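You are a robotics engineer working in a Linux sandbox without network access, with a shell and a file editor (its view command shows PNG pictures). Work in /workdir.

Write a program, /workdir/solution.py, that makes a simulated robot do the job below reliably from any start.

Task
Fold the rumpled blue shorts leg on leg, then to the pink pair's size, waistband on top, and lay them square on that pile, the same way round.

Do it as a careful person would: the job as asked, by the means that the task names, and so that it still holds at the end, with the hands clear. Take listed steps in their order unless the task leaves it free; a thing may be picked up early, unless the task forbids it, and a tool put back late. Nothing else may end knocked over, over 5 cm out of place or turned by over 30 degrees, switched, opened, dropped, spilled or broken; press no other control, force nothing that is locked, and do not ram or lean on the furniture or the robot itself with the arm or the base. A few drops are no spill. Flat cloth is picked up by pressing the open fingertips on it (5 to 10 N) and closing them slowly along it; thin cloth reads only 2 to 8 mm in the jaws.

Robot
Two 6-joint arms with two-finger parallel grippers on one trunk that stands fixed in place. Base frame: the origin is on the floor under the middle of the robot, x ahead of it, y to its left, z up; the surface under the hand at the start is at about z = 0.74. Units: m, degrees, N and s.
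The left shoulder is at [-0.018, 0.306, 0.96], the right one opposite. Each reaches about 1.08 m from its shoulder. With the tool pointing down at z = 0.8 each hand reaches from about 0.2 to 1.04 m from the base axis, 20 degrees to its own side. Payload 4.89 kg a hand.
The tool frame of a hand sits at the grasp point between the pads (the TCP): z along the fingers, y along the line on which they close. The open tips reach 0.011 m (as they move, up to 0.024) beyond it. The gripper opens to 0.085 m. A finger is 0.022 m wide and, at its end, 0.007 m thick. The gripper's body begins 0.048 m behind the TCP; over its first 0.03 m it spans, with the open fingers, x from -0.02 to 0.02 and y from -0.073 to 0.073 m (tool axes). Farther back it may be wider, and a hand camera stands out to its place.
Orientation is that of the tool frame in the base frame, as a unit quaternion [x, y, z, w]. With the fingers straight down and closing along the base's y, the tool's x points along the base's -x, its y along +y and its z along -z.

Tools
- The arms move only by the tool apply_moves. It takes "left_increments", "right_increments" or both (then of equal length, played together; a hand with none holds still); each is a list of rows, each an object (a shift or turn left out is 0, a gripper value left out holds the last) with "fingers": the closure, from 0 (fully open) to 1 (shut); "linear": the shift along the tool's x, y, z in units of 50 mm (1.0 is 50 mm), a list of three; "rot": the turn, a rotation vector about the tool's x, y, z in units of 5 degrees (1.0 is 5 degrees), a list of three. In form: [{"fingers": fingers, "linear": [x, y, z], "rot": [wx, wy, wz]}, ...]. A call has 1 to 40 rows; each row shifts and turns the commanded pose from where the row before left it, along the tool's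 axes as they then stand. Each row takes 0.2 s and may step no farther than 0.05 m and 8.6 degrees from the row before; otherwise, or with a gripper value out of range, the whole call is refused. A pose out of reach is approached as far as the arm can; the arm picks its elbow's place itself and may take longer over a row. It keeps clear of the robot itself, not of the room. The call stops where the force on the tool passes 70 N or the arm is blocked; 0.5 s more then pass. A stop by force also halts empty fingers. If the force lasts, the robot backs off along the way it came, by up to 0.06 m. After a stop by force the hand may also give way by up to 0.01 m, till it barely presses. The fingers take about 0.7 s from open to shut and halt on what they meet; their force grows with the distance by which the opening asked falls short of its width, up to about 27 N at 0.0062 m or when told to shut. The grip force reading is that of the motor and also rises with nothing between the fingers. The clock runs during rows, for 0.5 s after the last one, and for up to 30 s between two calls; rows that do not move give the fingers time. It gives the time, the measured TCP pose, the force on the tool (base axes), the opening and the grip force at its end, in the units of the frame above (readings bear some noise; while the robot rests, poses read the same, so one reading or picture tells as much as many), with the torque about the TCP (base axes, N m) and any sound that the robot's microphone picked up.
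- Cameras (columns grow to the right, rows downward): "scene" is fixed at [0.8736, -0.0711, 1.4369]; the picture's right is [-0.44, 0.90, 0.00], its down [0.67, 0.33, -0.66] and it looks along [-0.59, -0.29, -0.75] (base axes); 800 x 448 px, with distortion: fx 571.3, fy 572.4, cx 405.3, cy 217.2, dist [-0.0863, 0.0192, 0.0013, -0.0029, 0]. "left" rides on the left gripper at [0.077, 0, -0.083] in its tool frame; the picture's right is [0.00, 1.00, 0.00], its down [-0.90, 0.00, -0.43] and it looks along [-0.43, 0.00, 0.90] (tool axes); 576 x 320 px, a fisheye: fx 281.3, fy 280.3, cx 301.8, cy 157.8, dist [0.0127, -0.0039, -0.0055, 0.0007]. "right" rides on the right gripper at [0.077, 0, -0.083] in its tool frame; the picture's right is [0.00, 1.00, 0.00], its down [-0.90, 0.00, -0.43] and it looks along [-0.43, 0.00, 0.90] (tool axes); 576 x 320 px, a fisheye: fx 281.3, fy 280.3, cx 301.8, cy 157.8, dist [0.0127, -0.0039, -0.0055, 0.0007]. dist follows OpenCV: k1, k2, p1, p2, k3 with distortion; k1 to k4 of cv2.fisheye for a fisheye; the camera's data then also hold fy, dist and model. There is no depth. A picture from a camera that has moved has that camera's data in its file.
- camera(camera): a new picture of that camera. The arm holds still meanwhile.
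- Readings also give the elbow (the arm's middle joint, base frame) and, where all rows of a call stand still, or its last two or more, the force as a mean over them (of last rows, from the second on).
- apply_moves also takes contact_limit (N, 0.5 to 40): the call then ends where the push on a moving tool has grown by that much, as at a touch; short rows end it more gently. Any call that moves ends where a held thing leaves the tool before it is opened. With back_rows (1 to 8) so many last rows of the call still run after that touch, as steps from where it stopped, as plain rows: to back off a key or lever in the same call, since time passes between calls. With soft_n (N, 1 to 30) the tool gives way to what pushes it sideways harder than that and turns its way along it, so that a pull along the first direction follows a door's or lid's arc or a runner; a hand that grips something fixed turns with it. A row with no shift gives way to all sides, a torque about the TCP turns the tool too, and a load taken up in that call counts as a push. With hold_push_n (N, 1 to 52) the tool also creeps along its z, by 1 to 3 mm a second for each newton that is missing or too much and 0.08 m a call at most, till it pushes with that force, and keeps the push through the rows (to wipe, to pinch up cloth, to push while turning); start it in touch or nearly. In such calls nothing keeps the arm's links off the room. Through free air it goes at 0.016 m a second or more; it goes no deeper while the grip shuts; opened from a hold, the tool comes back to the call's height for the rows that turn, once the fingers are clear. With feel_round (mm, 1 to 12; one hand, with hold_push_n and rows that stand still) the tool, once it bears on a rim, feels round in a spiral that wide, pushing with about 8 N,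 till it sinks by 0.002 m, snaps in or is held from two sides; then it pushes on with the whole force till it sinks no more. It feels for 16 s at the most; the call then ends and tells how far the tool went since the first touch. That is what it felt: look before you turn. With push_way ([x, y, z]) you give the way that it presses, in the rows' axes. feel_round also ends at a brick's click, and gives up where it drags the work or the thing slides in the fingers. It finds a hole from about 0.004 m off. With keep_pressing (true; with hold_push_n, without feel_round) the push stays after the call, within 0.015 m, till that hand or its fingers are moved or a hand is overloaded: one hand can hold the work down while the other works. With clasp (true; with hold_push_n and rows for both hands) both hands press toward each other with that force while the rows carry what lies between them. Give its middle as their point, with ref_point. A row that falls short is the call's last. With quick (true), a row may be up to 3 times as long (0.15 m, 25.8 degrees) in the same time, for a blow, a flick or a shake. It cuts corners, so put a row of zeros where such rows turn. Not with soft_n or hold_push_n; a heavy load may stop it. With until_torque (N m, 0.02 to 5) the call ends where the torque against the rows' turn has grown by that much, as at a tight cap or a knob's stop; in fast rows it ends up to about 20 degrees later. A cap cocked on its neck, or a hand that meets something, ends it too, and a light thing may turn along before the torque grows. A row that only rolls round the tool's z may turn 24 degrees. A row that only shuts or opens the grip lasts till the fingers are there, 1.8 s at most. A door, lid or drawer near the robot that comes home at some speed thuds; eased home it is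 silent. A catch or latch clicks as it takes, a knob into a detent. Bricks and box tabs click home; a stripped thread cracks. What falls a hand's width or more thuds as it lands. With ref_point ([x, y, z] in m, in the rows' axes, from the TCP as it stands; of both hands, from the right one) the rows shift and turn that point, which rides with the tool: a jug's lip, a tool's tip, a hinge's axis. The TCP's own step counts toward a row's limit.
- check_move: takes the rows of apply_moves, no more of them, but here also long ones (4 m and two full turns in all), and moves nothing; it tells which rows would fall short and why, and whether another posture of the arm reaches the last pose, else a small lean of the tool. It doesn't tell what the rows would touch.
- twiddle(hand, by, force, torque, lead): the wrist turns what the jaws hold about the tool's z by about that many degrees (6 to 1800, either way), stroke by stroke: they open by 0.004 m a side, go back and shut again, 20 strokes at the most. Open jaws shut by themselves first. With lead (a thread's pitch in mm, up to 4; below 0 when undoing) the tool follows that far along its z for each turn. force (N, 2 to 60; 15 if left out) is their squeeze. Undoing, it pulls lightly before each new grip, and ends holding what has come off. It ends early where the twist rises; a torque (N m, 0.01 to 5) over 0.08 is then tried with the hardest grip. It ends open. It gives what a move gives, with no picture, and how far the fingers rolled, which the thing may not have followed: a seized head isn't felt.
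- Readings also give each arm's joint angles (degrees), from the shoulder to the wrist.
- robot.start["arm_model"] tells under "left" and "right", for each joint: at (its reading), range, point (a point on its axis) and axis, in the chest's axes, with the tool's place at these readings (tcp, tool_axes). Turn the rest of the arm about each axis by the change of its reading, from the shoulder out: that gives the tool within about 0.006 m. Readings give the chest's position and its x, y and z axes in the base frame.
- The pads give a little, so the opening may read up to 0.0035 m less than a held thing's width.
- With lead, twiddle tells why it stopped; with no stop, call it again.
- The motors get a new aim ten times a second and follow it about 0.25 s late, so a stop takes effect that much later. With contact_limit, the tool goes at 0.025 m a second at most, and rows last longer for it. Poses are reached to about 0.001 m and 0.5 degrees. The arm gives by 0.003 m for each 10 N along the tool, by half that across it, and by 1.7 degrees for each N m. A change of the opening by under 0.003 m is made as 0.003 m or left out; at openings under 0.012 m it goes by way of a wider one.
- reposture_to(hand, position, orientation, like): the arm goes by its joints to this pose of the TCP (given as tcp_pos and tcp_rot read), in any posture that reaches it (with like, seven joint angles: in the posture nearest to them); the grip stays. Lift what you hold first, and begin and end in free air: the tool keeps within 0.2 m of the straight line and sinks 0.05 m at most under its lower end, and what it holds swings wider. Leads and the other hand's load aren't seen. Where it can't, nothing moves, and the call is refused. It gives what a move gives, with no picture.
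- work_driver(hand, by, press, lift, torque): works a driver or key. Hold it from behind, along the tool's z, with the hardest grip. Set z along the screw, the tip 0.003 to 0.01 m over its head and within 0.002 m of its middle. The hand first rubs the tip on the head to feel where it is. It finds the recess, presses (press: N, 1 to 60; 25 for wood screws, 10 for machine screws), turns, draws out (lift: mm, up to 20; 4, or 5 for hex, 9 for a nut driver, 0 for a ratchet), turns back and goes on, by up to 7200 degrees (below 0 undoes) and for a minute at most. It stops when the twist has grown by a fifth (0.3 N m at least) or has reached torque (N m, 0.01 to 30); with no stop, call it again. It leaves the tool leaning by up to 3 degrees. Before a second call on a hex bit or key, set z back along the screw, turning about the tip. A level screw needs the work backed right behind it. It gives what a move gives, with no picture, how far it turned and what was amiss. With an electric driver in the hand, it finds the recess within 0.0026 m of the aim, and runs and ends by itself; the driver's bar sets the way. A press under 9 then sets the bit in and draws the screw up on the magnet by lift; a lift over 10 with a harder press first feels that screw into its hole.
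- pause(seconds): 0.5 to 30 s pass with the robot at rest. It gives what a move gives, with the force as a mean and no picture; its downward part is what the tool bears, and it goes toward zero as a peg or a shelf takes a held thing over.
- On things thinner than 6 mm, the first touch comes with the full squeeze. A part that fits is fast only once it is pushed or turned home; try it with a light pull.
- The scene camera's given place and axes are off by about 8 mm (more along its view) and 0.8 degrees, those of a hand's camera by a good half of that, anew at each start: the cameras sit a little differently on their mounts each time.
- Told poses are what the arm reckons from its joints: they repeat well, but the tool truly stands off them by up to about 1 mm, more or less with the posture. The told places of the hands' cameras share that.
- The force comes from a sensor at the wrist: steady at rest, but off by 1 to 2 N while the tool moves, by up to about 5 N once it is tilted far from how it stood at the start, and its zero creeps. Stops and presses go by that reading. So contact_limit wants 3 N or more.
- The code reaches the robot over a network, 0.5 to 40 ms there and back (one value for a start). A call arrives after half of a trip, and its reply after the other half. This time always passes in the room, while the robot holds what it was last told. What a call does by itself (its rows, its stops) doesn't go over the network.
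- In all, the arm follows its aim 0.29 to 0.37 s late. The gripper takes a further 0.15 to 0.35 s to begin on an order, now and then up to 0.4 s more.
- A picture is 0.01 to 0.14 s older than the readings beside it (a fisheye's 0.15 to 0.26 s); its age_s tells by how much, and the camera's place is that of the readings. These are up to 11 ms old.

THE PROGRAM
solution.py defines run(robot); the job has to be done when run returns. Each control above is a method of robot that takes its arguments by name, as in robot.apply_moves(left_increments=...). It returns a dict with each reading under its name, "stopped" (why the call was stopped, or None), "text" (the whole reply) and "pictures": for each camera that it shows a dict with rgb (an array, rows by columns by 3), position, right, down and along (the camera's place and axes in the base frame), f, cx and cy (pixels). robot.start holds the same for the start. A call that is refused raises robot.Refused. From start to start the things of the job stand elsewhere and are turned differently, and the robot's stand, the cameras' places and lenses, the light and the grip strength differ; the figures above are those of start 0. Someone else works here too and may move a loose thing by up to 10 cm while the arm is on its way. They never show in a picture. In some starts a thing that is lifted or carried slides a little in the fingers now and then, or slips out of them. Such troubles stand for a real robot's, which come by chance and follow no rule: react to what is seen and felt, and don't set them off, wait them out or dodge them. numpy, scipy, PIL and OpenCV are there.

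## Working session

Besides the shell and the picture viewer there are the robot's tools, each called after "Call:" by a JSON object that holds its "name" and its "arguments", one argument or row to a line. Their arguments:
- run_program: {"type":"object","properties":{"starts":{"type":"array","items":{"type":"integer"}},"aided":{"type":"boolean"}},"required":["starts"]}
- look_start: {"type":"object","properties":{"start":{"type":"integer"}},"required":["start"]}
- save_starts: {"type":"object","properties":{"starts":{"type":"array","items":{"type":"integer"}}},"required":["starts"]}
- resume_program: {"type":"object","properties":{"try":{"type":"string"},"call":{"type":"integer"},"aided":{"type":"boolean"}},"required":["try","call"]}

Start 0 reads:
time: 0.0
left_tcp_pos: [0.5545, -0.0814, 1.0296]
left_tcp_rot: [0.0, 1.0, 0.0, 0.0]
left_ft_force: [0.0, 0.0, 0.0]
left_ft_torque: [0.0, 0.0, 0.0]
left_grip_width: 0.0853
left_grip_force: 0.0
left_joint angles: [34.4, 28.7, 0.0, 70.3, 98.9, 90.0, 34.5]
left_elbow: [0.225, 0.2991, 1.333]
right_tcp_pos: [0.4545, -0.4855, 0.9981]
right_tcp_rot: [-0.001, 1.0, 0.001, -0.001]
right_ft_force: [0.0, 0.0, 0.0]
right_ft_torque: [0.0, 0.0, 0.0]
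right_grip_width: 0.0853
right_grip_force: 0.1
right_joint angles: [-29.0, -12.4, 0.0, 122.5, 110.0, 89.9, -29.2]
right_elbow: [-0.016, -0.3699, 1.3751]
chest position: [0.0, 0.0, 0.96]
chest axes: [[1.0, -0.0002, 0.0], [0.0002, 1.0, 0.0], [0.0, 0.0, 1.0]]
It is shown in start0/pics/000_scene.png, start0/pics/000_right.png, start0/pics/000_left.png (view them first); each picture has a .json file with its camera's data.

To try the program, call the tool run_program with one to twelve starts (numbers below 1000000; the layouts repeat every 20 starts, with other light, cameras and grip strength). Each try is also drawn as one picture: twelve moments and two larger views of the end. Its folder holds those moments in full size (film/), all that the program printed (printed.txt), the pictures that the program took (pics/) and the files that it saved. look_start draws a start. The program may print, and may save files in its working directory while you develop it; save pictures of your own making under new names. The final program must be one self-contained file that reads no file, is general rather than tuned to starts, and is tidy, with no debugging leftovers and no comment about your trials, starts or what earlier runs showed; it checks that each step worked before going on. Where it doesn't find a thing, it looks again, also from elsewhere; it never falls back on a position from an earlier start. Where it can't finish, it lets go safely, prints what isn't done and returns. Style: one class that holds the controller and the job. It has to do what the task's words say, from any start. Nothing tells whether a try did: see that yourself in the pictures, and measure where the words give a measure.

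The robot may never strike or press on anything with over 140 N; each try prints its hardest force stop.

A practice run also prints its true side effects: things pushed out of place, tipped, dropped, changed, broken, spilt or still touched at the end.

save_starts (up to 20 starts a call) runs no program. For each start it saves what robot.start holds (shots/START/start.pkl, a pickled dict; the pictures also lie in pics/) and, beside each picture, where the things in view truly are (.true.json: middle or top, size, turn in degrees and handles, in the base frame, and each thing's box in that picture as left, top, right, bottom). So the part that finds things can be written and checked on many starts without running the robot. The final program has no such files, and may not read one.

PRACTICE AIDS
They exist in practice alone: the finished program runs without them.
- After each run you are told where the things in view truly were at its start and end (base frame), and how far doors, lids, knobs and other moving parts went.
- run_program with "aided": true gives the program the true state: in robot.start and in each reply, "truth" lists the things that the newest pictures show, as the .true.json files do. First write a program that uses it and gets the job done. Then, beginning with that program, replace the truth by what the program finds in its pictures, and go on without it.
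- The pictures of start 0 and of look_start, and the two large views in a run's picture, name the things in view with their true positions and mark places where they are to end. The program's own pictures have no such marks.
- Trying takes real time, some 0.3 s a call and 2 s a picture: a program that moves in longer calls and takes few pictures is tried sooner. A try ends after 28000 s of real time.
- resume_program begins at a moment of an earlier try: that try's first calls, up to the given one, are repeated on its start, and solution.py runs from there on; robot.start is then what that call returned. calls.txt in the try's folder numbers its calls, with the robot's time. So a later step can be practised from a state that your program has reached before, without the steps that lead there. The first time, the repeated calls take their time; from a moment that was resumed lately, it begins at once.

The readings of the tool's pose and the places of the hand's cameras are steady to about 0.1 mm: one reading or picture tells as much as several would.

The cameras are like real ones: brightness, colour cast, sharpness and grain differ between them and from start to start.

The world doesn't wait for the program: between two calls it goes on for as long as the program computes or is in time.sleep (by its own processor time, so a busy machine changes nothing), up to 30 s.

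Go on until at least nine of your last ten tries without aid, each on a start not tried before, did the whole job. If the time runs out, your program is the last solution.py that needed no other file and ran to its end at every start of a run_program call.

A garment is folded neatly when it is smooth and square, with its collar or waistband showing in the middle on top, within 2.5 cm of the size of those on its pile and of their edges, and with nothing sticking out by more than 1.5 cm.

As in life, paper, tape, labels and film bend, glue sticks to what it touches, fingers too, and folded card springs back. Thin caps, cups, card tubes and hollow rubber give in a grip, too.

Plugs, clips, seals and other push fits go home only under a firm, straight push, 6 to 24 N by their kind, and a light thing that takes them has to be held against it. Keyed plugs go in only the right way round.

```bash
cd /workdir; ls -laR . | head -50; cat start0/pics/*.json; nproc; free -g; python3 -c "import cv2,scipy,numpy;print(cv2.__version__,scipy.__version__,numpy.__version__)"; pip list 2>/dev/null | head -50
```

```text
.:
total 16
drwxr-xr-x  4 agent agent 4096 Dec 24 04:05 .
drwxr-xr-x 22 root  root  4096 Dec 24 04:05 ..
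drwxr-xr-x  2 agent agent 4096 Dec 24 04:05 pics
drwxr-xr-x  3 agent agent 4096 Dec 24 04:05 start0

./pics:
total 8
drwxr-xr-x 2 agent agent 4096 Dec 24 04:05 .
drwxr-xr-x 4 agent agent 4096 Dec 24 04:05 ..

./start0:
total 12
drwxr-xr-x 3 agent agent 4096 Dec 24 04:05 .
drwxr-xr-x 4 agent agent 4096 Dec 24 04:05 ..
drwxr-xr-x 2 agent agent 4096 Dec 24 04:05 pics

./start0/pics:
total 1004
drwxr-xr-x 2 agent agent   4096 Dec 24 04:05 .
drwxr-xr-x 3 agent agent   4096 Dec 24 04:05 ..
-rw-r--r-- 1 agent agent    274 Jan  1  1970 000_left.json
-rw-r--r-- 1 agent agent 250221 Jan  1  1970 000_left.png
-rw-r--r-- 1 agent agent    272 Jan  1  1970 000_right.json
-rw-r--r-- 1 agent agent 292584 Jan  1  1970 000_right.png
-rw-r--r-- 1 agent agent    278 Jan  1  1970 000_scene.json
-rw-r--r-- 1 agent agent 456074 Jan  1  1970 000_scene.png
{"position": [0.4781, -0.0821, 1.1132], "right": [-0.0002, 1.0, 0.0015], "down": [0.9027, -0.0004, 0.4303], "along": [0.4303, 0.0014, -0.9027], "f": 281.3, "cx": 301.8, "cy": 157.8, "fy": 280.3, "dist": [0.0127, -0.0039, -0.0055, 0.0007], "model": "fisheye", "age_s": 0.202}{"position": [0.3786, -0.4861, 1.0802], "right": [-0.0022, 1.0, 0.0023], "down": [0.9033, 0.001, 0.4291], "along": [0.4291, 0.0031, -0.9033], "f": 281.3, "cx": 301.8, "cy": 157.8, "fy": 280.3, "dist": [0.0127, -0.0039, -0.0055, 0.0007], "model": "fisheye", "age_s": 0.211}{"position": [0.8736, -0.0711, 1.4369], "right": [-0.4449, 0.8956, 0.0], "down": [0.6718, 0.3337, -0.6613], "along": [-0.5923, -0.2942, -0.7501], "f": 571.3, "cx": 405.3, "cy": 217.2, "fy": 572.4, "dist": [-0.0863, 0.0192, 0.0013, -0.0029, 0], "model": "radial", "age_s": 0.036}2
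               total        used        free      shared  buff/cache   available
Mem:               3           0           3           0           0           3
Swap:              0           0           0
4.12.0 1.16.1 2.3.5
```

View /workdir/start0/pics/000_scene.png

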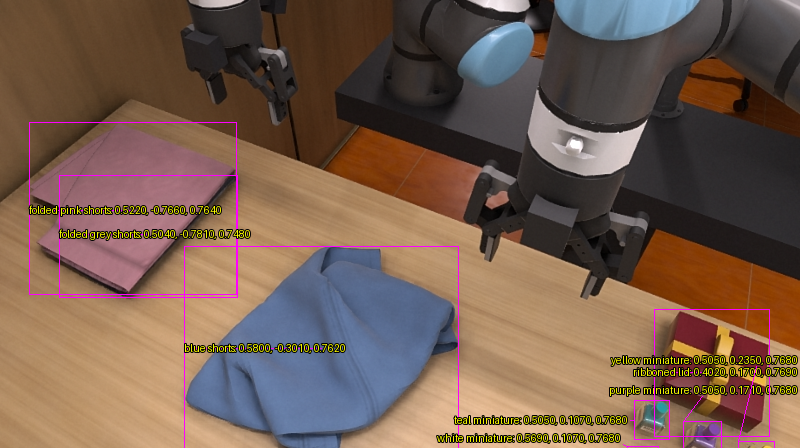

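View /workdir/start0/pics/000_left.png

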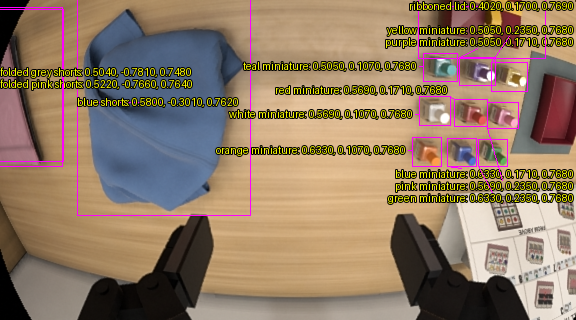

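View /workdir/start0/pics/000_right.png

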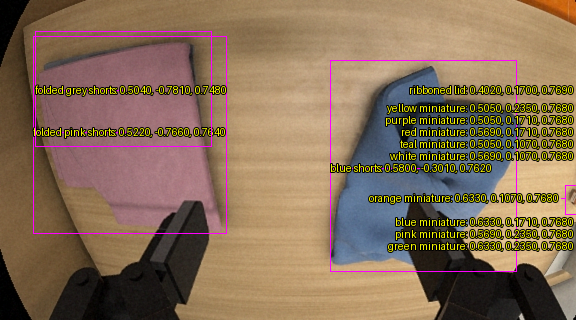

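Call:
{"name": "save_starts", "arguments": {
  "starts": [0,1,2,3,4,5,6,7,8,9,10,11,12,13,14,15,16,17,18,19]
}}

```text
shots/0: start.pkl, pics/000_scene.true.json, pics/000_right.true.json, pics/000_left.true.json
shots/1: start.pkl, pics/000_scene.true.json, pics/000_right.true.json, pics/000_left.true.json
shots/2: start.pkl, pics/000_scene.true.json, pics/000_right.true.json, pics/000_left.true.json
shots/3: start.pkl, pics/000_scene.true.json, pics/000_right.true.json, pics/000_left.true.json
shots/4: start.pkl, pics/000_scene.true.json, pics/000_right.true.json, pics/000_left.true.json
shots/5: start.pkl, pics/000_scene.true.json, pics/000_right.true.json, pics/000_left.true.json
shots/6: start.pkl, pics/000_scene.true.json, pics/000_right.true.json, pics/000_left.true.json
shots/7: start.pkl, pics/000_scene.true.json, pics/000_right.true.json, pics/000_left.true.json
shots/8: start.pkl, pics/000_scene.true.json, pics/000_right.true.json, pics/000_left.true.json
shots/9: start.pkl, pics/000_scene.true.json, pics/000_right.true.json, pics/000_left.true.json
shots/10: start.pkl, pics/000_scene.true.json, pics/000_right.true.json, pics/000_left.true.json
shots/11: start.pkl, pics/000_scene.true.json, pics/000_right.true.json, pics/000_left.true.json
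shots/12: start.pkl, pics/000_scene.true.json, pics/000_right.true.json, pics/000_left.true.json
shots/13: start.pkl, pics/000_scene.true.json, pics/000_right.true.json, pics/000_left.true.json
shots/14: start.pkl, pics/000_scene.true.json, pics/000_right.true.json, pics/000_left.true.json
shots/15: start.pkl, pics/000_scene.true.json, pics/000_right.true.json, pics/000_left.true.json
shots/16: start.pkl, pics/000_scene.true.json, pics/000_right.true.json, pics/000_left.true.json
shots/17: start.pkl, pics/000_scene.true.json, pics/000_right.true.json, pics/000_left.true.json
shots/18: start.pkl, pics/000_scene.true.json, pics/000_right.true.json, pics/000_left.true.json
shots/19: start.pkl, pics/000_scene.true.json, pics/000_right.true.json, pics/000_left.true.json
```

```bash
cd /workdir; ls shots/0/pics; cat shots/0/pics/000_scene.true.json; python3 -c "
import pickle
s=pickle.load(open('shots/0/start.pkl','rb'))
for k,v in s.items():
    if k=='pictures':
        for c,p in v.items(): print(c,{a:(b.shape if a=='rgb' else b) for a,b in p.items()})
    else: print(k,v)
"
python3 -c "
import json,pickle
for i in range(20):
    s=pickle.load(open(f'shots/{i}/start.pkl','rb'))
    print(i,s['left_tcp_pos'],s['right_tcp_pos'],s['pictures']['scene']['position'],s['pictures']['scene']['along'])
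    seen={}
    for c in ['scene','left','right']:
        t=json.load(open(f'shots/{i}/pics/000_{c}.true.json'))
        if i==0 and c=='scene': print(type(t))
        for o in (t if isinstance(t,list) else t.get('things',[])):
            seen[o['name']]=o
    for n,o in seen.items():
        if 'shorts' in n: print('   ',{k:v for k,v in o.items() if k!='box'})
    print('    ',[n for n in seen if 'shorts' not in n])
"
```

```text
000_left.json
000_left.png
000_left.true.json
000_right.json
000_right.png
000_right.true.json
000_scene.json
000_scene.png
000_scene.true.json
{"time_s": 0.0, "things": [{"name": "blue shorts", "centre": [0.58, -0.301, 0.762], "corners": [[0.721, -0.25, 0.748], [0.512, -0.154, 0.754], [0.439, -0.373, 0.743], [0.74, -0.435, 0.747]], "top_z": 0.816, "own_corners": [[0.577, -0.32, 0.741], [0.613, -0.212, 0.741], [0.501, -0.314, 0.778], [0.668, -0.246, 0.741]], "lies_open": 0.28, "neck": [0.614, -0.246, 0.741], "box": [184, 246, 458, 453]}, {"name": "white miniature", "centre": [0.569, 0.107, 0.768], "size": [0.029, 0.029, 0.056], "yaw": -84.0, "tilt": 0, "foot_top_z": [0.74, 0.796], "box": [627, 446, 658, 456]}, {"name": "teal miniature", "centre": [0.505, 0.107, 0.768], "size": [0.029, 0.029, 0.056], "yaw": -86.0, "tilt": 0, "foot_top_z": [0.74, 0.796], "box": [634, 400, 669, 439]}, {"name": "orange miniature", "centre": [0.633, 0.107, 0.768], "size": [0.029, 0.029, 0.056], "yaw": -95.0, "tilt": 0, "foot_top_z": [0.74, 0.796]}, {"name": "folded pink shorts", "centre": [0.522, -0.766, 0.764], "size": [0.317, 0.278, 0.016], "yaw": -89.0, "tilt": 0, "foot_top_z": [0.756, 0.772], "box": [29, 122, 236, 294]}, {"name": "red miniature", "centre": [0.569, 0.171, 0.768], "size": [0.029, 0.029, 0.056], "yaw": -89.0, "tilt": 0, "foot_top_z": [0.74, 0.796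]}, {"name": "purple miniature", "centre": [0.505, 0.171, 0.768], "size": [0.029, 0.029, 0.056], "yaw": -91.0, "tilt": 0, "foot_top_z": [0.74, 0.796], "box": [683, 421, 721, 455]}, {"name": "folded grey shorts", "centre": [0.504, -0.781, 0.748], "size": [0.317, 0.278, 0.016], "yaw": -91.0, "tilt": 0, "foot_top_z": [0.737, 0.758], "box": [59, 175, 237, 297]}, {"name": "blue miniature", "centre": [0.633, 0.171, 0.768], "size": [0.029, 0.029, 0.056], "yaw": -87.0, "tilt": 0, "foot_top_z": [0.74, 0.796]}, {"name": "ribboned lid", "centre": [0.402, 0.17, 0.769], "size": [0.117, 0.123, 0.058], "yaw": 0.0, "tilt": 0, "foot_top_z": [0.74, 0.798], "box": [654, 309, 769, 436]}, {"name": "pink miniature", "centre": [0.569, 0.235, 0.768], "size": [0.029, 0.029, 0.056], "yaw": -94.0, "tilt": 0, "foot_top_z": [0.74, 0.796]}, {"name": "yellow miniature", "centre": [0.505, 0.235, 0.768], "size": [0.029, 0.029, 0.056], "yaw": -96.0, "tilt": 0, "foot_top_z": [0.74, 0.796], "box": [738, 441, 774, 453]}, {"name": "green miniature", "centre": [0.633, 0.235, 0.768], "size": [0.029, 0.029, 0.056], "yaw": -92.0, "tilt": 0, "foot_top_z": [0.74, 0.796]}]}stopped None
text time: 0.0
left_tcp_pos: [0.5545, -0.0814, 1.0296]
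left_tcp_rot: [0.0, 1.0, 0.0, 0.0]
left_ft_force: [0.0, 0.0, 0.0]
left_ft_torque: [0.0, 0.0, 0.0]
left_grip_width: 0.0853
left_grip_force: 0.0
left_joint angles: [34.4, 28.7, 0.0, 70.3, 98.9, 90.0, 34.5]
left_elbow: [0.225, 0.2991, 1.333]
right_tcp_pos: [0.4545, -0.4855, 0.9981]
right_tcp_rot: [-0.001, 1.0, 0.001, -0.001]
right_ft_force: [0.0, 0.0, 0.0]
right_ft_torque: [0.0, 0.0, 0.0]
right_grip_width: 0.0853
right_grip_force: 0.1
right_joint angles: [-29.0, -12.4, 0.0, 122.5, 110.0, 89.9, -29.2]
right_elbow: [-0.016, -0.3699, 1.3751]
chest position: [0.0, 0.0, 0.96]
chest axes: [[1.0, -0.0002, 0.0], [0.0002, 1.0, 0.0], [0.0, 0.0, 1.0]]
time 0.0
left_tcp_pos [0.5545, -0.0814, 1.0296]
left_tcp_rot [0.0, 1.0, 0.0, 0.0]
left_ft_force [0.0, 0.0, 0.0]
left_ft_torque [0.0, 0.0, 0.0]
left_grip_width 0.0853
left_grip_force 0.0
left_joint angles [34.4, 28.7, 0.0, 70.3, 98.9, 90.0, 34.5]
left_elbow [0.225, 0.2991, 1.333]
right_tcp_pos [0.4545, -0.4855, 0.9981]
right_tcp_rot [-0.001, 1.0, 0.001, -0.001]
right_ft_force [0.0, 0.0, 0.0]
right_ft_torque [0.0, 0.0, 0.0]
right_grip_width 0.0853
right_grip_force 0.1
right_joint angles [-29.0, -12.4, 0.0, 122.5, 110.0, 89.9, -29.2]
right_elbow [-0.016, -0.3699, 1.3751]
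chest position [0.0, 0.0, 0.96]
chest axes [[1.0, -0.0002, 0.0], [0.0002, 1.0, 0.0], [0.0, 0.0, 1.0]]
scene {'position': array([ 0.8736, -0.0711,  1.4369]), 'right': array([-0.4449,  0.8956,  0.    ]), 'down': array([ 0.6718,  0.3337, -0.6613]), 'along': array([-0.5923, -0.2942, -0.7501]), 'f': 571.3, 'cx': 405.3, 'cy': 217.2, 'fy': 572.4, 'dist': array([-0.0863,  0.0192,  0.0013, -0.0029,  0.    ]), 'model': 'radial', 'age_s': 0.036, 'rgb': (448, 800, 3)}
right {'position': array([ 0.3786, -0.4861,  1.0802]), 'right': array([-0.0022,  1.    ,  0.0023]), 'down': array([0.9033, 0.001 , 0.4291]), 'along': array([ 0.4291,  0.0031, -0.9033]), 'f': 281.3, 'cx': 301.8, 'cy': 157.8, 'fy': 280.3, 'dist': array([ 0.0127, -0.0039, -0.0055,  0.0007]), 'model': 'fisheye', 'age_s': 0.211, 'rgb': (320, 576, 3)}
left {'position': array([ 0.4781, -0.0821,  1.1132]), 'right': array([-2.0e-04,  1.0e+00,  1.5e-03]), 'down': array([ 9.027e-01, -4.000e-04,  4.303e-01]), 'along': array([ 0.4303,  0.0014, -0.9027]), 'f': 281.3, 'cx': 301.8, 'cy': 157.8, 'fy': 280.3, 'dist': array([ 0.0127, -0.0039, -0.0055,  0.0007]), 'model': 'fisheye', 'age_s': 0.202, 'rgb': (320, 576, 3)}
arm_model {'left': {'at': [34.42, 28.72, 0.0, 70.26, 98.95, 90.03, 34.46], 'range': [[-170.0, 170.0], [-95.0, 112.0], [0.0, 0.0], [2.0, 164.0], [-66.0, 273.0], [-170.0, 170.0], [-175.0, 175.0]], 'point': [[0.06, 0.42, 0.0], [-0.018, 0.3062, 0.0], [-0.018, 0.3062, 0.0], [0.2245, 0.2988, 0.3727], [0.5439, 0.0799, 0.3116], [0.4721, -0.0248, 0.3116], [0.5546, -0.0813, 0.2115]], 'axis': [[0.0, 0.0, -1.0], [0.5653, 0.8249, 0.0], [0.0, 0.0, 0.0], [0.5653, 0.8249, 0.0], [-0.5653, -0.8249, 0.0], [0.8249, -0.5653, -0.0005], [0.0001, -0.0007, 1.0]], 'slides': [False, False, False, False, False, False, False], 'tcp': [0.5546, -0.0812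, 0.0695], 'tool_axes': [[-1.0, -0.0006, 0.0001], [-0.0006, 1.0, 0.0007], [-0.0001, 0.0007, -1.0]]}, 'right': {'at': [-29.04, -12.35, 0.0, 122.47, 110.01, 89.93, -29.17], 'range': [[-170.0, 170.0], [-95.0, 112.0], [0.0, 0.0], [2.0, 164.0], [-66.0, 273.0], [-170.0, 170.0], [-175.0, 175.0]], 'point': [[0.06, -0.42, 0.0], [0.127, -0.2994, 0.0], [0.127, -0.2994, 0.0], [-0.0161, -0.3698, 0.4152], [0.3057, -0.5484, 0.2803], [0.3674, -0.4374, 0.2803], [0.4547, -0.4858, 0.1801]], 'axis': [[0.0, 0.0, 1.0], [0.4854, 0.8743, 0.0], [0.0, 0.0, 0.0], [0.4854, 0.8743, 0.0], [-0.4854, -0.8743, 0.0], [-0.8743, 0.4854, 0.0019], [-0.0011, 0.0019, -1.0]], 'slides': [False, False, False, False, False, False, False], 'tcp': [0.4545, -0.4855, 0.0381], 'tool_axes': [[-1.0, -0.0023, 0.0011], [-0.0023, 1.0, 0.0019], [-0.0011, 0.0019, -1.0]]}}
0 [0.5545, -0.0814, 1.0296] [0.4545, -0.4855, 0.9981] [ 0.8736 -0.0711  1.4369] [-0.5923 -0.2942 -0.7501]
<class 'dict'>
    {'name': 'blue shorts', 'centre': [0.58, -0.301, 0.762], 'corners': [[0.721, -0.25, 0.748], [0.512, -0.154, 0.754], [0.439, -0.373, 0.743], [0.74, -0.435, 0.747]], 'top_z': 0.816, 'own_corners': [[0.577, -0.32, 0.741], [0.613, -0.212, 0.741], [0.501, -0.314, 0.778], [0.668, -0.246, 0.741]], 'lies_open': 0.28, 'neck': [0.614, -0.246, 0.741]}
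    {'name': 'folded pink shorts', 'centre': [0.522, -0.766, 0.764], 'size': [0.317, 0.278, 0.016], 'yaw': -89.0, 'tilt': 0, 'foot_top_z': [0.756, 0.772]}
    {'name': 'folded grey shorts', 'centre': [0.504, -0.781, 0.748], 'size': [0.317, 0.278, 0.016], 'yaw': -91.0, 'tilt': 0, 'foot_top_z': [0.737, 0.758]}
     ['white miniature', 'teal miniature', 'orange miniature', 'red miniature', 'purple miniature', 'blue miniature', 'ribboned lid', 'pink miniature', 'yellow miniature', 'green miniature']
1 [0.5577, 0.0542, 1.0515] [0.4962, -0.4246, 1.0809] [0.4241 0.4603 1.3211] [-0.0275 -0.8403 -0.5414]
    {'name': 'blue shorts', 'centre': [0.495, -0.09, 0.762], 'corners': [[0.637, -0.042, 0.748], [0.43, 0.058, 0.754], [0.352, -0.159, 0.743], [0.652, -0.227, 0.747]], 'top_z': 0.816, 'own_corners': [[0.492, -0.109, 0.741], [0.53, -0.002, 0.741], [0.416, -0.102, 0.778], [0.584, -0.036, 0.741]], 'lies_open': 0.28, 'neck': [0.53, -0.036, 0.741]}
    {'name': 'folded pink shorts', 'centre': [0.422, -0.566, 0.764], 'size': [0.317, 0.278, 0.016], 'yaw': -89.0, 'tilt': 0, 'foot_top_z': [0.756, 0.772]}
    {'name': 'folded grey shorts', 'centre': [0.404, -0.58, 0.748], 'size': [0.317, 0.278, 0.016], 'yaw': -91.0, 'tilt': 0, 'foot_top_z': [0.737, 0.758]}
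     ['orange miniature', 'white miniature', 'teal miniature', 'blue miniature', 'red miniature']
2 [0.5438, 0.1358, 1.069] [0.6507, -0.4342, 1.0818] [0.2742 0.279  1.597 ] [ 0.2036 -0.628  -0.7511]
    {'name': 'blue shorts', 'centre': [0.498, -0.071, 0.762], 'corners': [[0.646, -0.053, 0.748], [0.464, 0.086, 0.754], [0.344, -0.111, 0.743], [0.624, -0.238, 0.747]], 'top_z': 0.816, 'own_corners': [[0.49, -0.089, 0.741], [0.55, 0.008, 0.741], [0.418, -0.067, 0.778], [0.595, -0.037, 0.741]], 'lies_open': 0.28, 'neck': [0.542, -0.026, 0.741]}
    {'name': 'folded pink shorts', 'centre': [0.472, -0.566, 0.764], 'size': [0.317, 0.278, 0.016], 'yaw': -89.0, 'tilt': 0, 'foot_top_z': [0.756, 0.772]}
    {'name': 'folded grey shorts', 'centre': [0.454, -0.58, 0.748], 'size': [0.317, 0.278, 0.016], 'yaw': -91.0, 'tilt': 0, 'foot_top_z': [0.737, 0.758]}
     ['white miniature', 'orange miniature', 'teal miniature', 'red miniature', 'blue miniature', 'purple miniature', 'ribboned lid', 'pink miniature', 'green miniature', 'yellow miniature']
3 [0.56, 0.0202, 1.0454] [0.4315, -0.4914, 1.0595] [ 0.8486 -0.5643  1.4654] [-0.5564  0.4537 -0.6961]
    {'name': 'blue shorts', 'centre': [0.509, -0.177, 0.762], 'corners': [[0.655, -0.145, 0.748], [0.46, -0.023, 0.754], [0.359, -0.231, 0.743], [0.65, -0.331, 0.747]], 'top_z': 0.816, 'own_corners': [[0.503, -0.196, 0.741], [0.553, -0.093, 0.741], [0.429, -0.18, 0.778], [0.603, -0.134, 0.741]], 'lies_open': 0.28, 'neck': [0.549, -0.127, 0.741]}
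    {'name': 'folded pink shorts', 'centre': [0.522, -0.666, 0.764], 'size': [0.317, 0.278, 0.016], 'yaw': -89.0, 'tilt': 0, 'foot_top_z': [0.756, 0.772]}
    {'name': 'folded grey shorts', 'centre': [0.504, -0.68, 0.748], 'size': [0.317, 0.278, 0.016], 'yaw': -91.0, 'tilt': 0, 'foot_top_z': [0.737, 0.758]}
     ['white miniature', 'teal miniature', 'orange miniature', 'red miniature', 'purple miniature', 'blue miniature', 'ribboned lid', 'pink miniature', 'yellow miniature', 'green miniature']
4 [0.5437, 0.1365, 1.0841] [0.6278, -0.4985, 1.0867] [0.3071 0.5348 1.3648] [ 0.1659 -0.837  -0.5214]
    {'name': 'blue shorts', 'centre': [0.452, -0.114, 0.762], 'corners': [[0.644, -0.196, 0.747], [0.573, -0.024, 0.748], [0.345, 0.007, 0.754], [0.338, -0.224, 0.743]], 'top_z': 0.816, 'own_corners': [[0.455, -0.133, 0.741], [0.459, -0.019, 0.741], [0.381, -0.149, 0.778], [0.52, -0.036, 0.741]], 'lies_open': 0.28, 'neck': [0.469, -0.052, 0.741]}
    {'name': 'folded pink shorts', 'centre': [0.422, -0.566, 0.764], 'size': [0.317, 0.278, 0.016], 'yaw': -89.0, 'tilt': 0, 'foot_top_z': [0.756, 0.772]}
    {'name': 'folded grey shorts', 'centre': [0.404, -0.581, 0.748], 'size': [0.317, 0.278, 0.016], 'yaw': -91.0, 'tilt': 0, 'foot_top_z': [0.737, 0.758]}
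     ['orange miniature', 'white miniature', 'teal miniature', 'blue miniature', 'red miniature', 'purple miniature', 'green miniature', 'pink miniature']
5 [0.4737, 0.0186, 1.1011] [0.5597, -0.5329, 1.0218] [ 0.899  -0.7152  1.4091] [-0.5505  0.583  -0.5976]
    {'name': 'blue shorts', 'centre': [0.63, -0.298, 0.762], 'corners': [[0.777, -0.273, 0.748], [0.588, -0.142, 0.754], [0.478, -0.345, 0.743], [0.764, -0.458, 0.747]], 'top_z': 0.816, 'own_corners': [[0.623, -0.317, 0.741], [0.678, -0.217, 0.741], [0.55, -0.298, 0.778], [0.726, -0.259, 0.741]], 'lies_open': 0.28, 'neck': [0.672, -0.25, 0.741]}
    {'name': 'folded pink shorts', 'centre': [0.572, -0.716, 0.764], 'size': [0.317, 0.278, 0.016], 'yaw': -89.0, 'tilt': 0, 'foot_top_z': [0.756, 0.772]}
    {'name': 'folded grey shorts', 'centre': [0.554, -0.731, 0.748], 'size': [0.317, 0.278, 0.016], 'yaw': -91.0, 'tilt': 0, 'foot_top_z': [0.737, 0.758]}
     ['teal miniature', 'ribboned lid', 'white miniature', 'purple miniature', 'red miniature', 'orange miniature', 'yellow miniature', 'blue miniature']
6 [0.5667, 0.3462, 1.0703] [0.6309, -0.0873, 0.9963] [0.0342 1.0954 2.0042] [ 0.3534 -0.637  -0.6851]
    {'name': 'blue shorts', 'centre': [0.515, 0.039, 0.762], 'corners': [[0.659, 0.08, 0.748], [0.457, 0.19, 0.754], [0.369, -0.024, 0.743], [0.665, -0.106, 0.747]], 'top_z': 0.816, 'own_corners': [[0.511, 0.02, 0.741], [0.554, 0.125, 0.741], [0.436, 0.031, 0.778], [0.606, 0.088, 0.741]], 'lies_open': 0.28, 'neck': [0.552, 0.091, 0.741]}
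    {'name': 'folded pink shorts', 'centre': [0.422, -0.366, 0.764], 'size': [0.317, 0.278, 0.016], 'yaw': -89.0, 'tilt': 0, 'foot_top_z': [0.756, 0.772]}
    {'name': 'folded grey shorts', 'centre': [0.404, -0.381, 0.748], 'size': [0.317, 0.278, 0.016], 'yaw': -91.0, 'tilt': 0, 'foot_top_z': [0.737, 0.758]}
     ['orange miniature', 'white miniature', 'blue miniature', 'teal miniature', 'red miniature', 'purple miniature', 'green miniature', 'pink miniature']
7 [0.537, 0.1614, 1.0708] [0.5228, -0.2025, 1.0024] [ 0.894  -0.3471  1.4018] [-0.5552  0.4708 -0.6856]
    {'name': 'blue shorts', 'centre': [0.664, 0.021, 0.762], 'corners': [[0.813, 0.008, 0.748], [0.664, 0.182, 0.754], [0.505, 0.014, 0.743], [0.753, -0.168, 0.747]], 'top_z': 0.816, 'own_corners': [[0.653, 0.005, 0.741], [0.731, 0.088, 0.741], [0.587, 0.042, 0.778], [0.767, 0.034, 0.741]], 'lies_open': 0.28, 'neck': [0.717, 0.056, 0.741]}
    {'name': 'folded pink shorts', 'centre': [0.622, -0.466, 0.764], 'size': [0.317, 0.278, 0.016], 'yaw': -89.0, 'tilt': 0, 'foot_top_z': [0.756, 0.772]}
    {'name': 'folded grey shorts', 'centre': [0.604, -0.481, 0.748], 'size': [0.317, 0.278, 0.016], 'yaw': -91.0, 'tilt': 0, 'foot_top_z': [0.737, 0.758]}
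     ['teal miniature', 'white miniature', 'ribboned lid', 'orange miniature', 'purple miniature']
8 [0.6899, 0.2535, 1.0107] [0.6688, -0.3557, 1.0617] [ 0.9083 -0.4587  1.5111] [-0.3771  0.5325 -0.7578]
    {'name': 'blue shorts', 'centre': [0.671, -0.003, 0.762], 'corners': [[0.813, 0.046, 0.748], [0.605, 0.145, 0.754], [0.529, -0.073, 0.743], [0.828, -0.14, 0.747]], 'top_z': 0.816, 'own_corners': [[0.668, -0.022, 0.741], [0.706, 0.085, 0.741], [0.592, -0.015, 0.778], [0.76, 0.051, 0.741]], 'lies_open': 0.28, 'neck': [0.705, 0.051, 0.741]}
    {'name': 'folded pink shorts', 'centre': [0.622, -0.466, 0.764], 'size': [0.317, 0.278, 0.016], 'yaw': -89.0, 'tilt': 0, 'foot_top_z': [0.756, 0.772]}
    {'name': 'folded grey shorts', 'centre': [0.604, -0.481, 0.748], 'size': [0.317, 0.278, 0.016], 'yaw': -91.0, 'tilt': 0, 'foot_top_z': [0.737, 0.758]}
     ['white miniature', 'orange miniature', 'teal miniature', 'red miniature', 'blue miniature', 'purple miniature', 'ribboned lid', 'pink miniature', 'green miniature', 'yellow miniature']
9 [0.6615, 0.2617, 1.0186] [0.5194, -0.2126, 1.0023] [ 0.806  -0.368   1.4781] [-0.4394  0.5156 -0.7356]
    {'name': 'blue shorts', 'centre': [0.622, 0.051, 0.762], 'corners': [[0.757, 0.117, 0.748], [0.538, 0.188, 0.754], [0.483, -0.026, 0.741], [0.796, -0.065, 0.747]], 'top_z': 0.816, 'own_corners': [[0.622, 0.031, 0.741], [0.645, 0.142, 0.741], [0.546, 0.028, 0.778], [0.703, 0.115, 0.741]], 'lies_open': 0.28, 'neck': [0.649, 0.108, 0.741]}
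    {'name': 'folded pink shorts', 'centre': [0.572, -0.416, 0.764], 'size': [0.317, 0.278, 0.016], 'yaw': -89.0, 'tilt': 0, 'foot_top_z': [0.756, 0.772]}
    {'name': 'folded grey shorts', 'centre': [0.554, -0.431, 0.748], 'size': [0.317, 0.278, 0.016], 'yaw': -91.0, 'tilt': 0, 'foot_top_z': [0.737, 0.758]}
     ['orange miniature', 'white miniature', 'teal miniature', 'blue miniature', 'red miniature', 'purple miniature', 'green miniature', 'ribboned lid', 'pink miniature', 'yellow miniature']
10 [0.5109, 0.2304, 1.0739] [0.5686, -0.2141, 1.0676] [ 0.8705 -0.3089  1.4523] [-0.5268  0.4465 -0.7232]
    {'name': 'blue shorts', 'centre': [0.649, 0.014, 0.762], 'corners': [[0.784, 0.079, 0.748], [0.567, 0.152, 0.754], [0.516, -0.073, 0.743], [0.822, -0.104, 0.747]], 'top_z': 0.816, 'own_corners': [[0.648, -0.006, 0.741], [0.673, 0.105, 0.741], [0.572, -0.008, 0.778], [0.731, 0.077, 0.741]], 'lies_open': 0.28, 'neck': [0.677, 0.071, 0.741]}
    {'name': 'folded pink shorts', 'centre': [0.572, -0.416, 0.764], 'size': [0.317, 0.278, 0.016], 'yaw': -89.0, 'tilt': 0, 'foot_top_z': [0.756, 0.772]}
    {'name': 'folded grey shorts', 'centre': [0.554, -0.431, 0.748], 'size': [0.317, 0.278, 0.016], 'yaw': -91.0, 'tilt': 0, 'foot_top_z': [0.737, 0.758]}
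     ['teal miniature', 'white miniature', 'ribboned lid', 'orange miniature', 'purple miniature', 'red miniature']
11 [0.5601, 0.0247, 1.0478] [0.5242, -0.5727, 1.0744] [ 0.8255 -0.701   1.4901] [-0.4633  0.5659 -0.682 ]
    {'name': 'blue shorts', 'centre': [0.576, -0.175, 0.762], 'corners': [[0.726, -0.165, 0.748], [0.551, -0.016, 0.754], [0.421, -0.207, 0.743], [0.694, -0.348, 0.747]], 'top_z': 0.816, 'own_corners': [[0.568, -0.193, 0.741], [0.632, -0.099, 0.741], [0.497, -0.167, 0.778], [0.676, -0.146, 0.741]], 'lies_open': 0.28, 'neck': [0.624, -0.132, 0.741]}
    {'name': 'folded pink shorts', 'centre': [0.572, -0.666, 0.764], 'size': [0.317, 0.278, 0.016], 'yaw': -89.0, 'tilt': 0, 'foot_top_z': [0.756, 0.772]}
    {'name': 'folded grey shorts', 'centre': [0.554, -0.681, 0.748], 'size': [0.317, 0.278, 0.016], 'yaw': -91.0, 'tilt': 0, 'foot_top_z': [0.737, 0.758]}
     ['teal miniature', 'white miniature', 'orange miniature', 'purple miniature', 'red miniature', 'ribboned lid', 'blue miniature', 'yellow miniature', 'pink miniature', 'green miniature']
12 [0.5593, 0.254, 1.0031] [0.7113, -0.3836, 1.0337] [0.1985 0.394  1.5444] [ 0.4804 -0.5476 -0.6851]
    {'name': 'blue shorts', 'centre': [0.546, 0.003, 0.762], 'corners': [[0.684, 0.062, 0.748], [0.469, 0.144, 0.754], [0.403, -0.068, 0.741], [0.714, -0.121, 0.747]], 'top_z': 0.816, 'own_corners': [[0.544, -0.017, 0.741], [0.574, 0.093, 0.741], [0.469, -0.016, 0.778], [0.63, 0.063, 0.741]], 'lies_open': 0.28, 'neck': [0.576, 0.059, 0.741]}
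    {'name': 'folded pink shorts', 'centre': [0.522, -0.466, 0.764], 'size': [0.317, 0.278, 0.016], 'yaw': -89.0, 'tilt': 0, 'foot_top_z': [0.756, 0.772]}
    {'name': 'folded grey shorts', 'centre': [0.504, -0.481, 0.748], 'size': [0.317, 0.278, 0.016], 'yaw': -91.0, 'tilt': 0, 'foot_top_z': [0.737, 0.758]}
     ['white miniature', 'teal miniature', 'orange miniature', 'red miniature', 'purple miniature', 'blue miniature', 'ribboned lid', 'pink miniature', 'yellow miniature', 'green miniature']
13 [0.649, 0.2517, 1.0537] [0.5407, -0.1478, 1.0768] [0.1985 0.6134 1.3369] [ 0.4192 -0.7576 -0.5003]
    {'name': 'blue shorts', 'centre': [0.526, 0.079, 0.762], 'corners': [[0.673, 0.105, 0.748], [0.483, 0.234, 0.754], [0.374, 0.031, 0.743], [0.66, -0.081, 0.747]], 'top_z': 0.816, 'own_corners': [[0.52, 0.06, 0.741], [0.573, 0.16, 0.741], [0.446, 0.079, 0.778], [0.622, 0.118, 0.741]], 'lies_open': 0.28, 'neck': [0.568, 0.127, 0.741]}
    {'name': 'folded pink shorts', 'centre': [0.472, -0.416, 0.764], 'size': [0.317, 0.278, 0.016], 'yaw': -89.0, 'tilt': 0, 'foot_top_z': [0.756, 0.772]}
    {'name': 'folded grey shorts', 'centre': [0.454, -0.431, 0.748], 'size': [0.317, 0.278, 0.016], 'yaw': -91.0, 'tilt': 0, 'foot_top_z': [0.737, 0.758]}
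     ['orange miniature', 'white miniature', 'blue miniature', 'teal miniature', 'red miniature', 'purple miniature', 'green miniature']
14 [0.5972, 0.0573, 1.0155] [0.476, -0.5393, 1.0294] [-0.1179 -0.6872  1.3241] [ 0.7761  0.4607 -0.4306]
    {'name': 'blue shorts', 'centre': [0.497, -0.175, 0.762], 'corners': [[0.647, -0.168, 0.748], [0.476, -0.015, 0.754], [0.339, -0.188, 0.741], [0.609, -0.351, 0.747]], 'top_z': 0.816, 'own_corners': [[0.489, -0.192, 0.741], [0.556, -0.1, 0.741], [0.418, -0.164, 0.778], [0.598, -0.148, 0.741]], 'lies_open': 0.28, 'neck': [0.546, -0.133, 0.741]}
    {'name': 'folded pink shorts', 'centre': [0.422, -0.616, 0.764], 'size': [0.317, 0.278, 0.016], 'yaw': -89.0, 'tilt': 0, 'foot_top_z': [0.756, 0.772]}
    {'name': 'folded grey shorts', 'centre': [0.404, -0.631, 0.748], 'size': [0.317, 0.278, 0.016], 'yaw': -91.0, 'tilt': 0, 'foot_top_z': [0.737, 0.758]}
     ['orange miniature', 'white miniature', 'blue miniature', 'teal miniature', 'red miniature', 'purple miniature', 'green miniature', 'pink miniature']
15 [0.6639, 0.2889, 1.0814] [0.5626, -0.2744, 1.0444] [ 0.7694 -0.3875  1.5748] [-0.3687  0.4435 -0.8169]
    {'name': 'blue shorts', 'centre': [0.621, 0.007, 0.762], 'corners': [[0.768, 0.036, 0.748], [0.575, 0.162, 0.754], [0.466, -0.031, 0.741], [0.759, -0.15, 0.747]], 'top_z': 0.816, 'own_corners': [[0.615, -0.012, 0.741], [0.667, 0.09, 0.741], [0.541, 0.005, 0.778], [0.716, 0.048, 0.741]], 'lies_open': 0.28, 'neck': [0.662, 0.056, 0.741]}
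    {'name': 'folded pink shorts', 'centre': [0.522, -0.466, 0.764], 'size': [0.317, 0.278, 0.016], 'yaw': -89.0, 'tilt': 0, 'foot_top_z': [0.756, 0.772]}
    {'name': 'folded grey shorts', 'centre': [0.504, -0.481, 0.748], 'size': [0.317, 0.278, 0.016], 'yaw': -91.0, 'tilt': 0, 'foot_top_z': [0.737, 0.758]}
     ['orange miniature', 'white miniature', 'blue miniature', 'teal miniature', 'red miniature', 'purple miniature', 'green miniature', 'pink miniature', 'yellow miniature', 'ribboned lid']
16 [0.4735, -0.0262, 1.1012] [0.5108, -0.4998, 1.0249] [0.6967 0.1725 1.4478] [-0.398  -0.5735 -0.716 ]
    {'name': 'blue shorts', 'centre': [0.469, -0.177, 0.762], 'corners': [[0.605, -0.115, 0.748], [0.389, -0.037, 0.754], [0.335, -0.262, 0.743], [0.639, -0.298, 0.747]], 'top_z': 0.816, 'own_corners': [[0.468, -0.197, 0.741], [0.495, -0.086, 0.741], [0.392, -0.197, 0.778], [0.552, -0.115, 0.741]], 'lies_open': 0.28, 'neck': [0.498, -0.12, 0.741]}
    {'name': 'folded pink shorts', 'centre': [0.422, -0.666, 0.764], 'size': [0.317, 0.278, 0.016], 'yaw': -89.0, 'tilt': 0, 'foot_top_z': [0.756, 0.772]}
    {'name': 'folded grey shorts', 'centre': [0.404, -0.68, 0.748], 'size': [0.317, 0.278, 0.016], 'yaw': -91.0, 'tilt': 0, 'foot_top_z': [0.737, 0.758]}
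     ['white miniature', 'orange miniature', 'teal miniature']
17 [0.5506, 0.105, 1.0758] [0.5056, -0.3296, 1.0133] [ 0.0806 -0.6413  1.357 ] [ 0.4673  0.7098 -0.5271]
    {'name': 'blue shorts', 'centre': [0.411, -0.087, 0.762], 'corners': [[0.549, -0.028, 0.748], [0.334, 0.054, 0.754], [0.268, -0.157, 0.741], [0.579, -0.211, 0.747]], 'top_z': 0.816, 'own_corners': [[0.409, -0.107, 0.741], [0.439, 0.003, 0.741], [0.334, -0.106, 0.778], [0.495, -0.027, 0.741]], 'lies_open': 0.28, 'neck': [0.441, -0.031, 0.741]}
    {'name': 'folded pink shorts', 'centre': [0.422, -0.566, 0.764], 'size': [0.317, 0.278, 0.016], 'yaw': -89.0, 'tilt': 0, 'foot_top_z': [0.756, 0.772]}
    {'name': 'folded grey shorts', 'centre': [0.404, -0.58, 0.748], 'size': [0.317, 0.278, 0.016], 'yaw': -91.0, 'tilt': 0, 'foot_top_z': [0.737, 0.758]}
     ['orange miniature', 'white miniature', 'teal miniature', 'blue miniature', 'red miniature', 'purple miniature']
18 [0.5186, 0.2129, 1.097] [0.6026, -0.2668, 0.9965] [0.9984 0.2357 1.55  ] [-0.5127 -0.2678 -0.8157]
    {'name': 'blue shorts', 'centre': [0.738, 0.023, 0.762], 'corners': [[0.88, 0.071, 0.748], [0.673, 0.171, 0.754], [0.595, -0.047, 0.743], [0.895, -0.114, 0.747]], 'top_z': 0.816, 'own_corners': [[0.735, 0.004, 0.741], [0.773, 0.111, 0.741], [0.659, 0.011, 0.778], [0.827, 0.077, 0.741]], 'lies_open': 0.28, 'neck': [0.773, 0.077, 0.741]}
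    {'name': 'folded pink shorts', 'centre': [0.722, -0.466, 0.764], 'size': [0.317, 0.278, 0.016], 'yaw': -89.0, 'tilt': 0, 'foot_top_z': [0.756, 0.772]}
    {'name': 'folded grey shorts', 'centre': [0.704, -0.481, 0.748], 'size': [0.317, 0.278, 0.016], 'yaw': -91.0, 'tilt': 0, 'foot_top_z': [0.737, 0.758]}
     ['ribboned lid', 'teal miniature']
19 [0.5595, -0.0428, 1.0465] [0.5043, -0.6024, 1.0339] [0.7343 0.0263 1.5475] [-0.2932 -0.5087 -0.8095]
    {'name': 'blue shorts', 'centre': [0.498, -0.163, 0.762], 'corners': [[0.633, -0.099, 0.748], [0.416, -0.025, 0.754], [0.365, -0.25, 0.743], [0.671, -0.281, 0.747]], 'top_z': 0.816, 'own_corners': [[0.497, -0.183, 0.741], [0.522, -0.072, 0.741], [0.421, -0.185, 0.778], [0.58, -0.1, 0.741]], 'lies_open': 0.28, 'neck': [0.526, -0.106, 0.741]}
    {'name': 'folded pink shorts', 'centre': [0.472, -0.666, 0.764], 'size': [0.317, 0.278, 0.016], 'yaw': -89.0, 'tilt': 0, 'foot_top_z': [0.756, 0.772]}
    {'name': 'folded grey shorts', 'centre': [0.454, -0.681, 0.748], 'size': [0.317, 0.278, 0.016], 'yaw': -91.0, 'tilt': 0, 'foot_top_z': [0.737, 0.758]}
     ['orange miniature', 'white miniature', 'teal miniature', 'blue miniature', 'red miniature', 'purple miniature']
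```

```bash
cd /workdir; mkdir -p dev; cat > dev/mont.py <<'E'
import cv2,numpy as np,sys
def mont(files,cols,scale=1.0,out='m.png'):
    ims=[cv2.imread(f) if isinstance(f,str) else f for f in files]
    h=max(i.shape[0] for i in ims);w=max(i.shape[1] for i in ims)
    rows=(len(ims)+cols-1)//cols
    M=np.zeros((rows*h,cols*w,3),np.uint8)
    for k,i in enumerate(ims):
        M[k//cols*h:k//cols*h+i.shape[0],k%cols*w:k%cols*w+i.shape[1]]=i
        cv2.putText(M,str(k) if not isinstance(files[k],str) else files[k][-30:],(k%cols*w+5,k//cols*h+20),0,0.6,(0,255,255),2)
    if scale!=1: M=cv2.resize(M,None,fx=scale,fy=scale,interpolation=cv2.INTER_AREA if scale<1 else cv2.INTER_CUBIC)
    cv2.imwrite(out,M)
if __name__=='__main__':
    mont(sys.argv[4:],int(sys.argv[2]),float(sys.argv[3]),sys.argv[1])
E
python3 dev/mont.py dev/m1.png 4 0.6 $(for i in $(seq 0 19); do echo shots/$i/pics/000_scene.png; done)
python3 dev/mont.py dev/m2.png 4 0.8 $(for i in $(seq 0 9); do echo shots/$i/pics/000_right.png shots/$i/pics/000_left.png; done)
```

```text
(no output)
```

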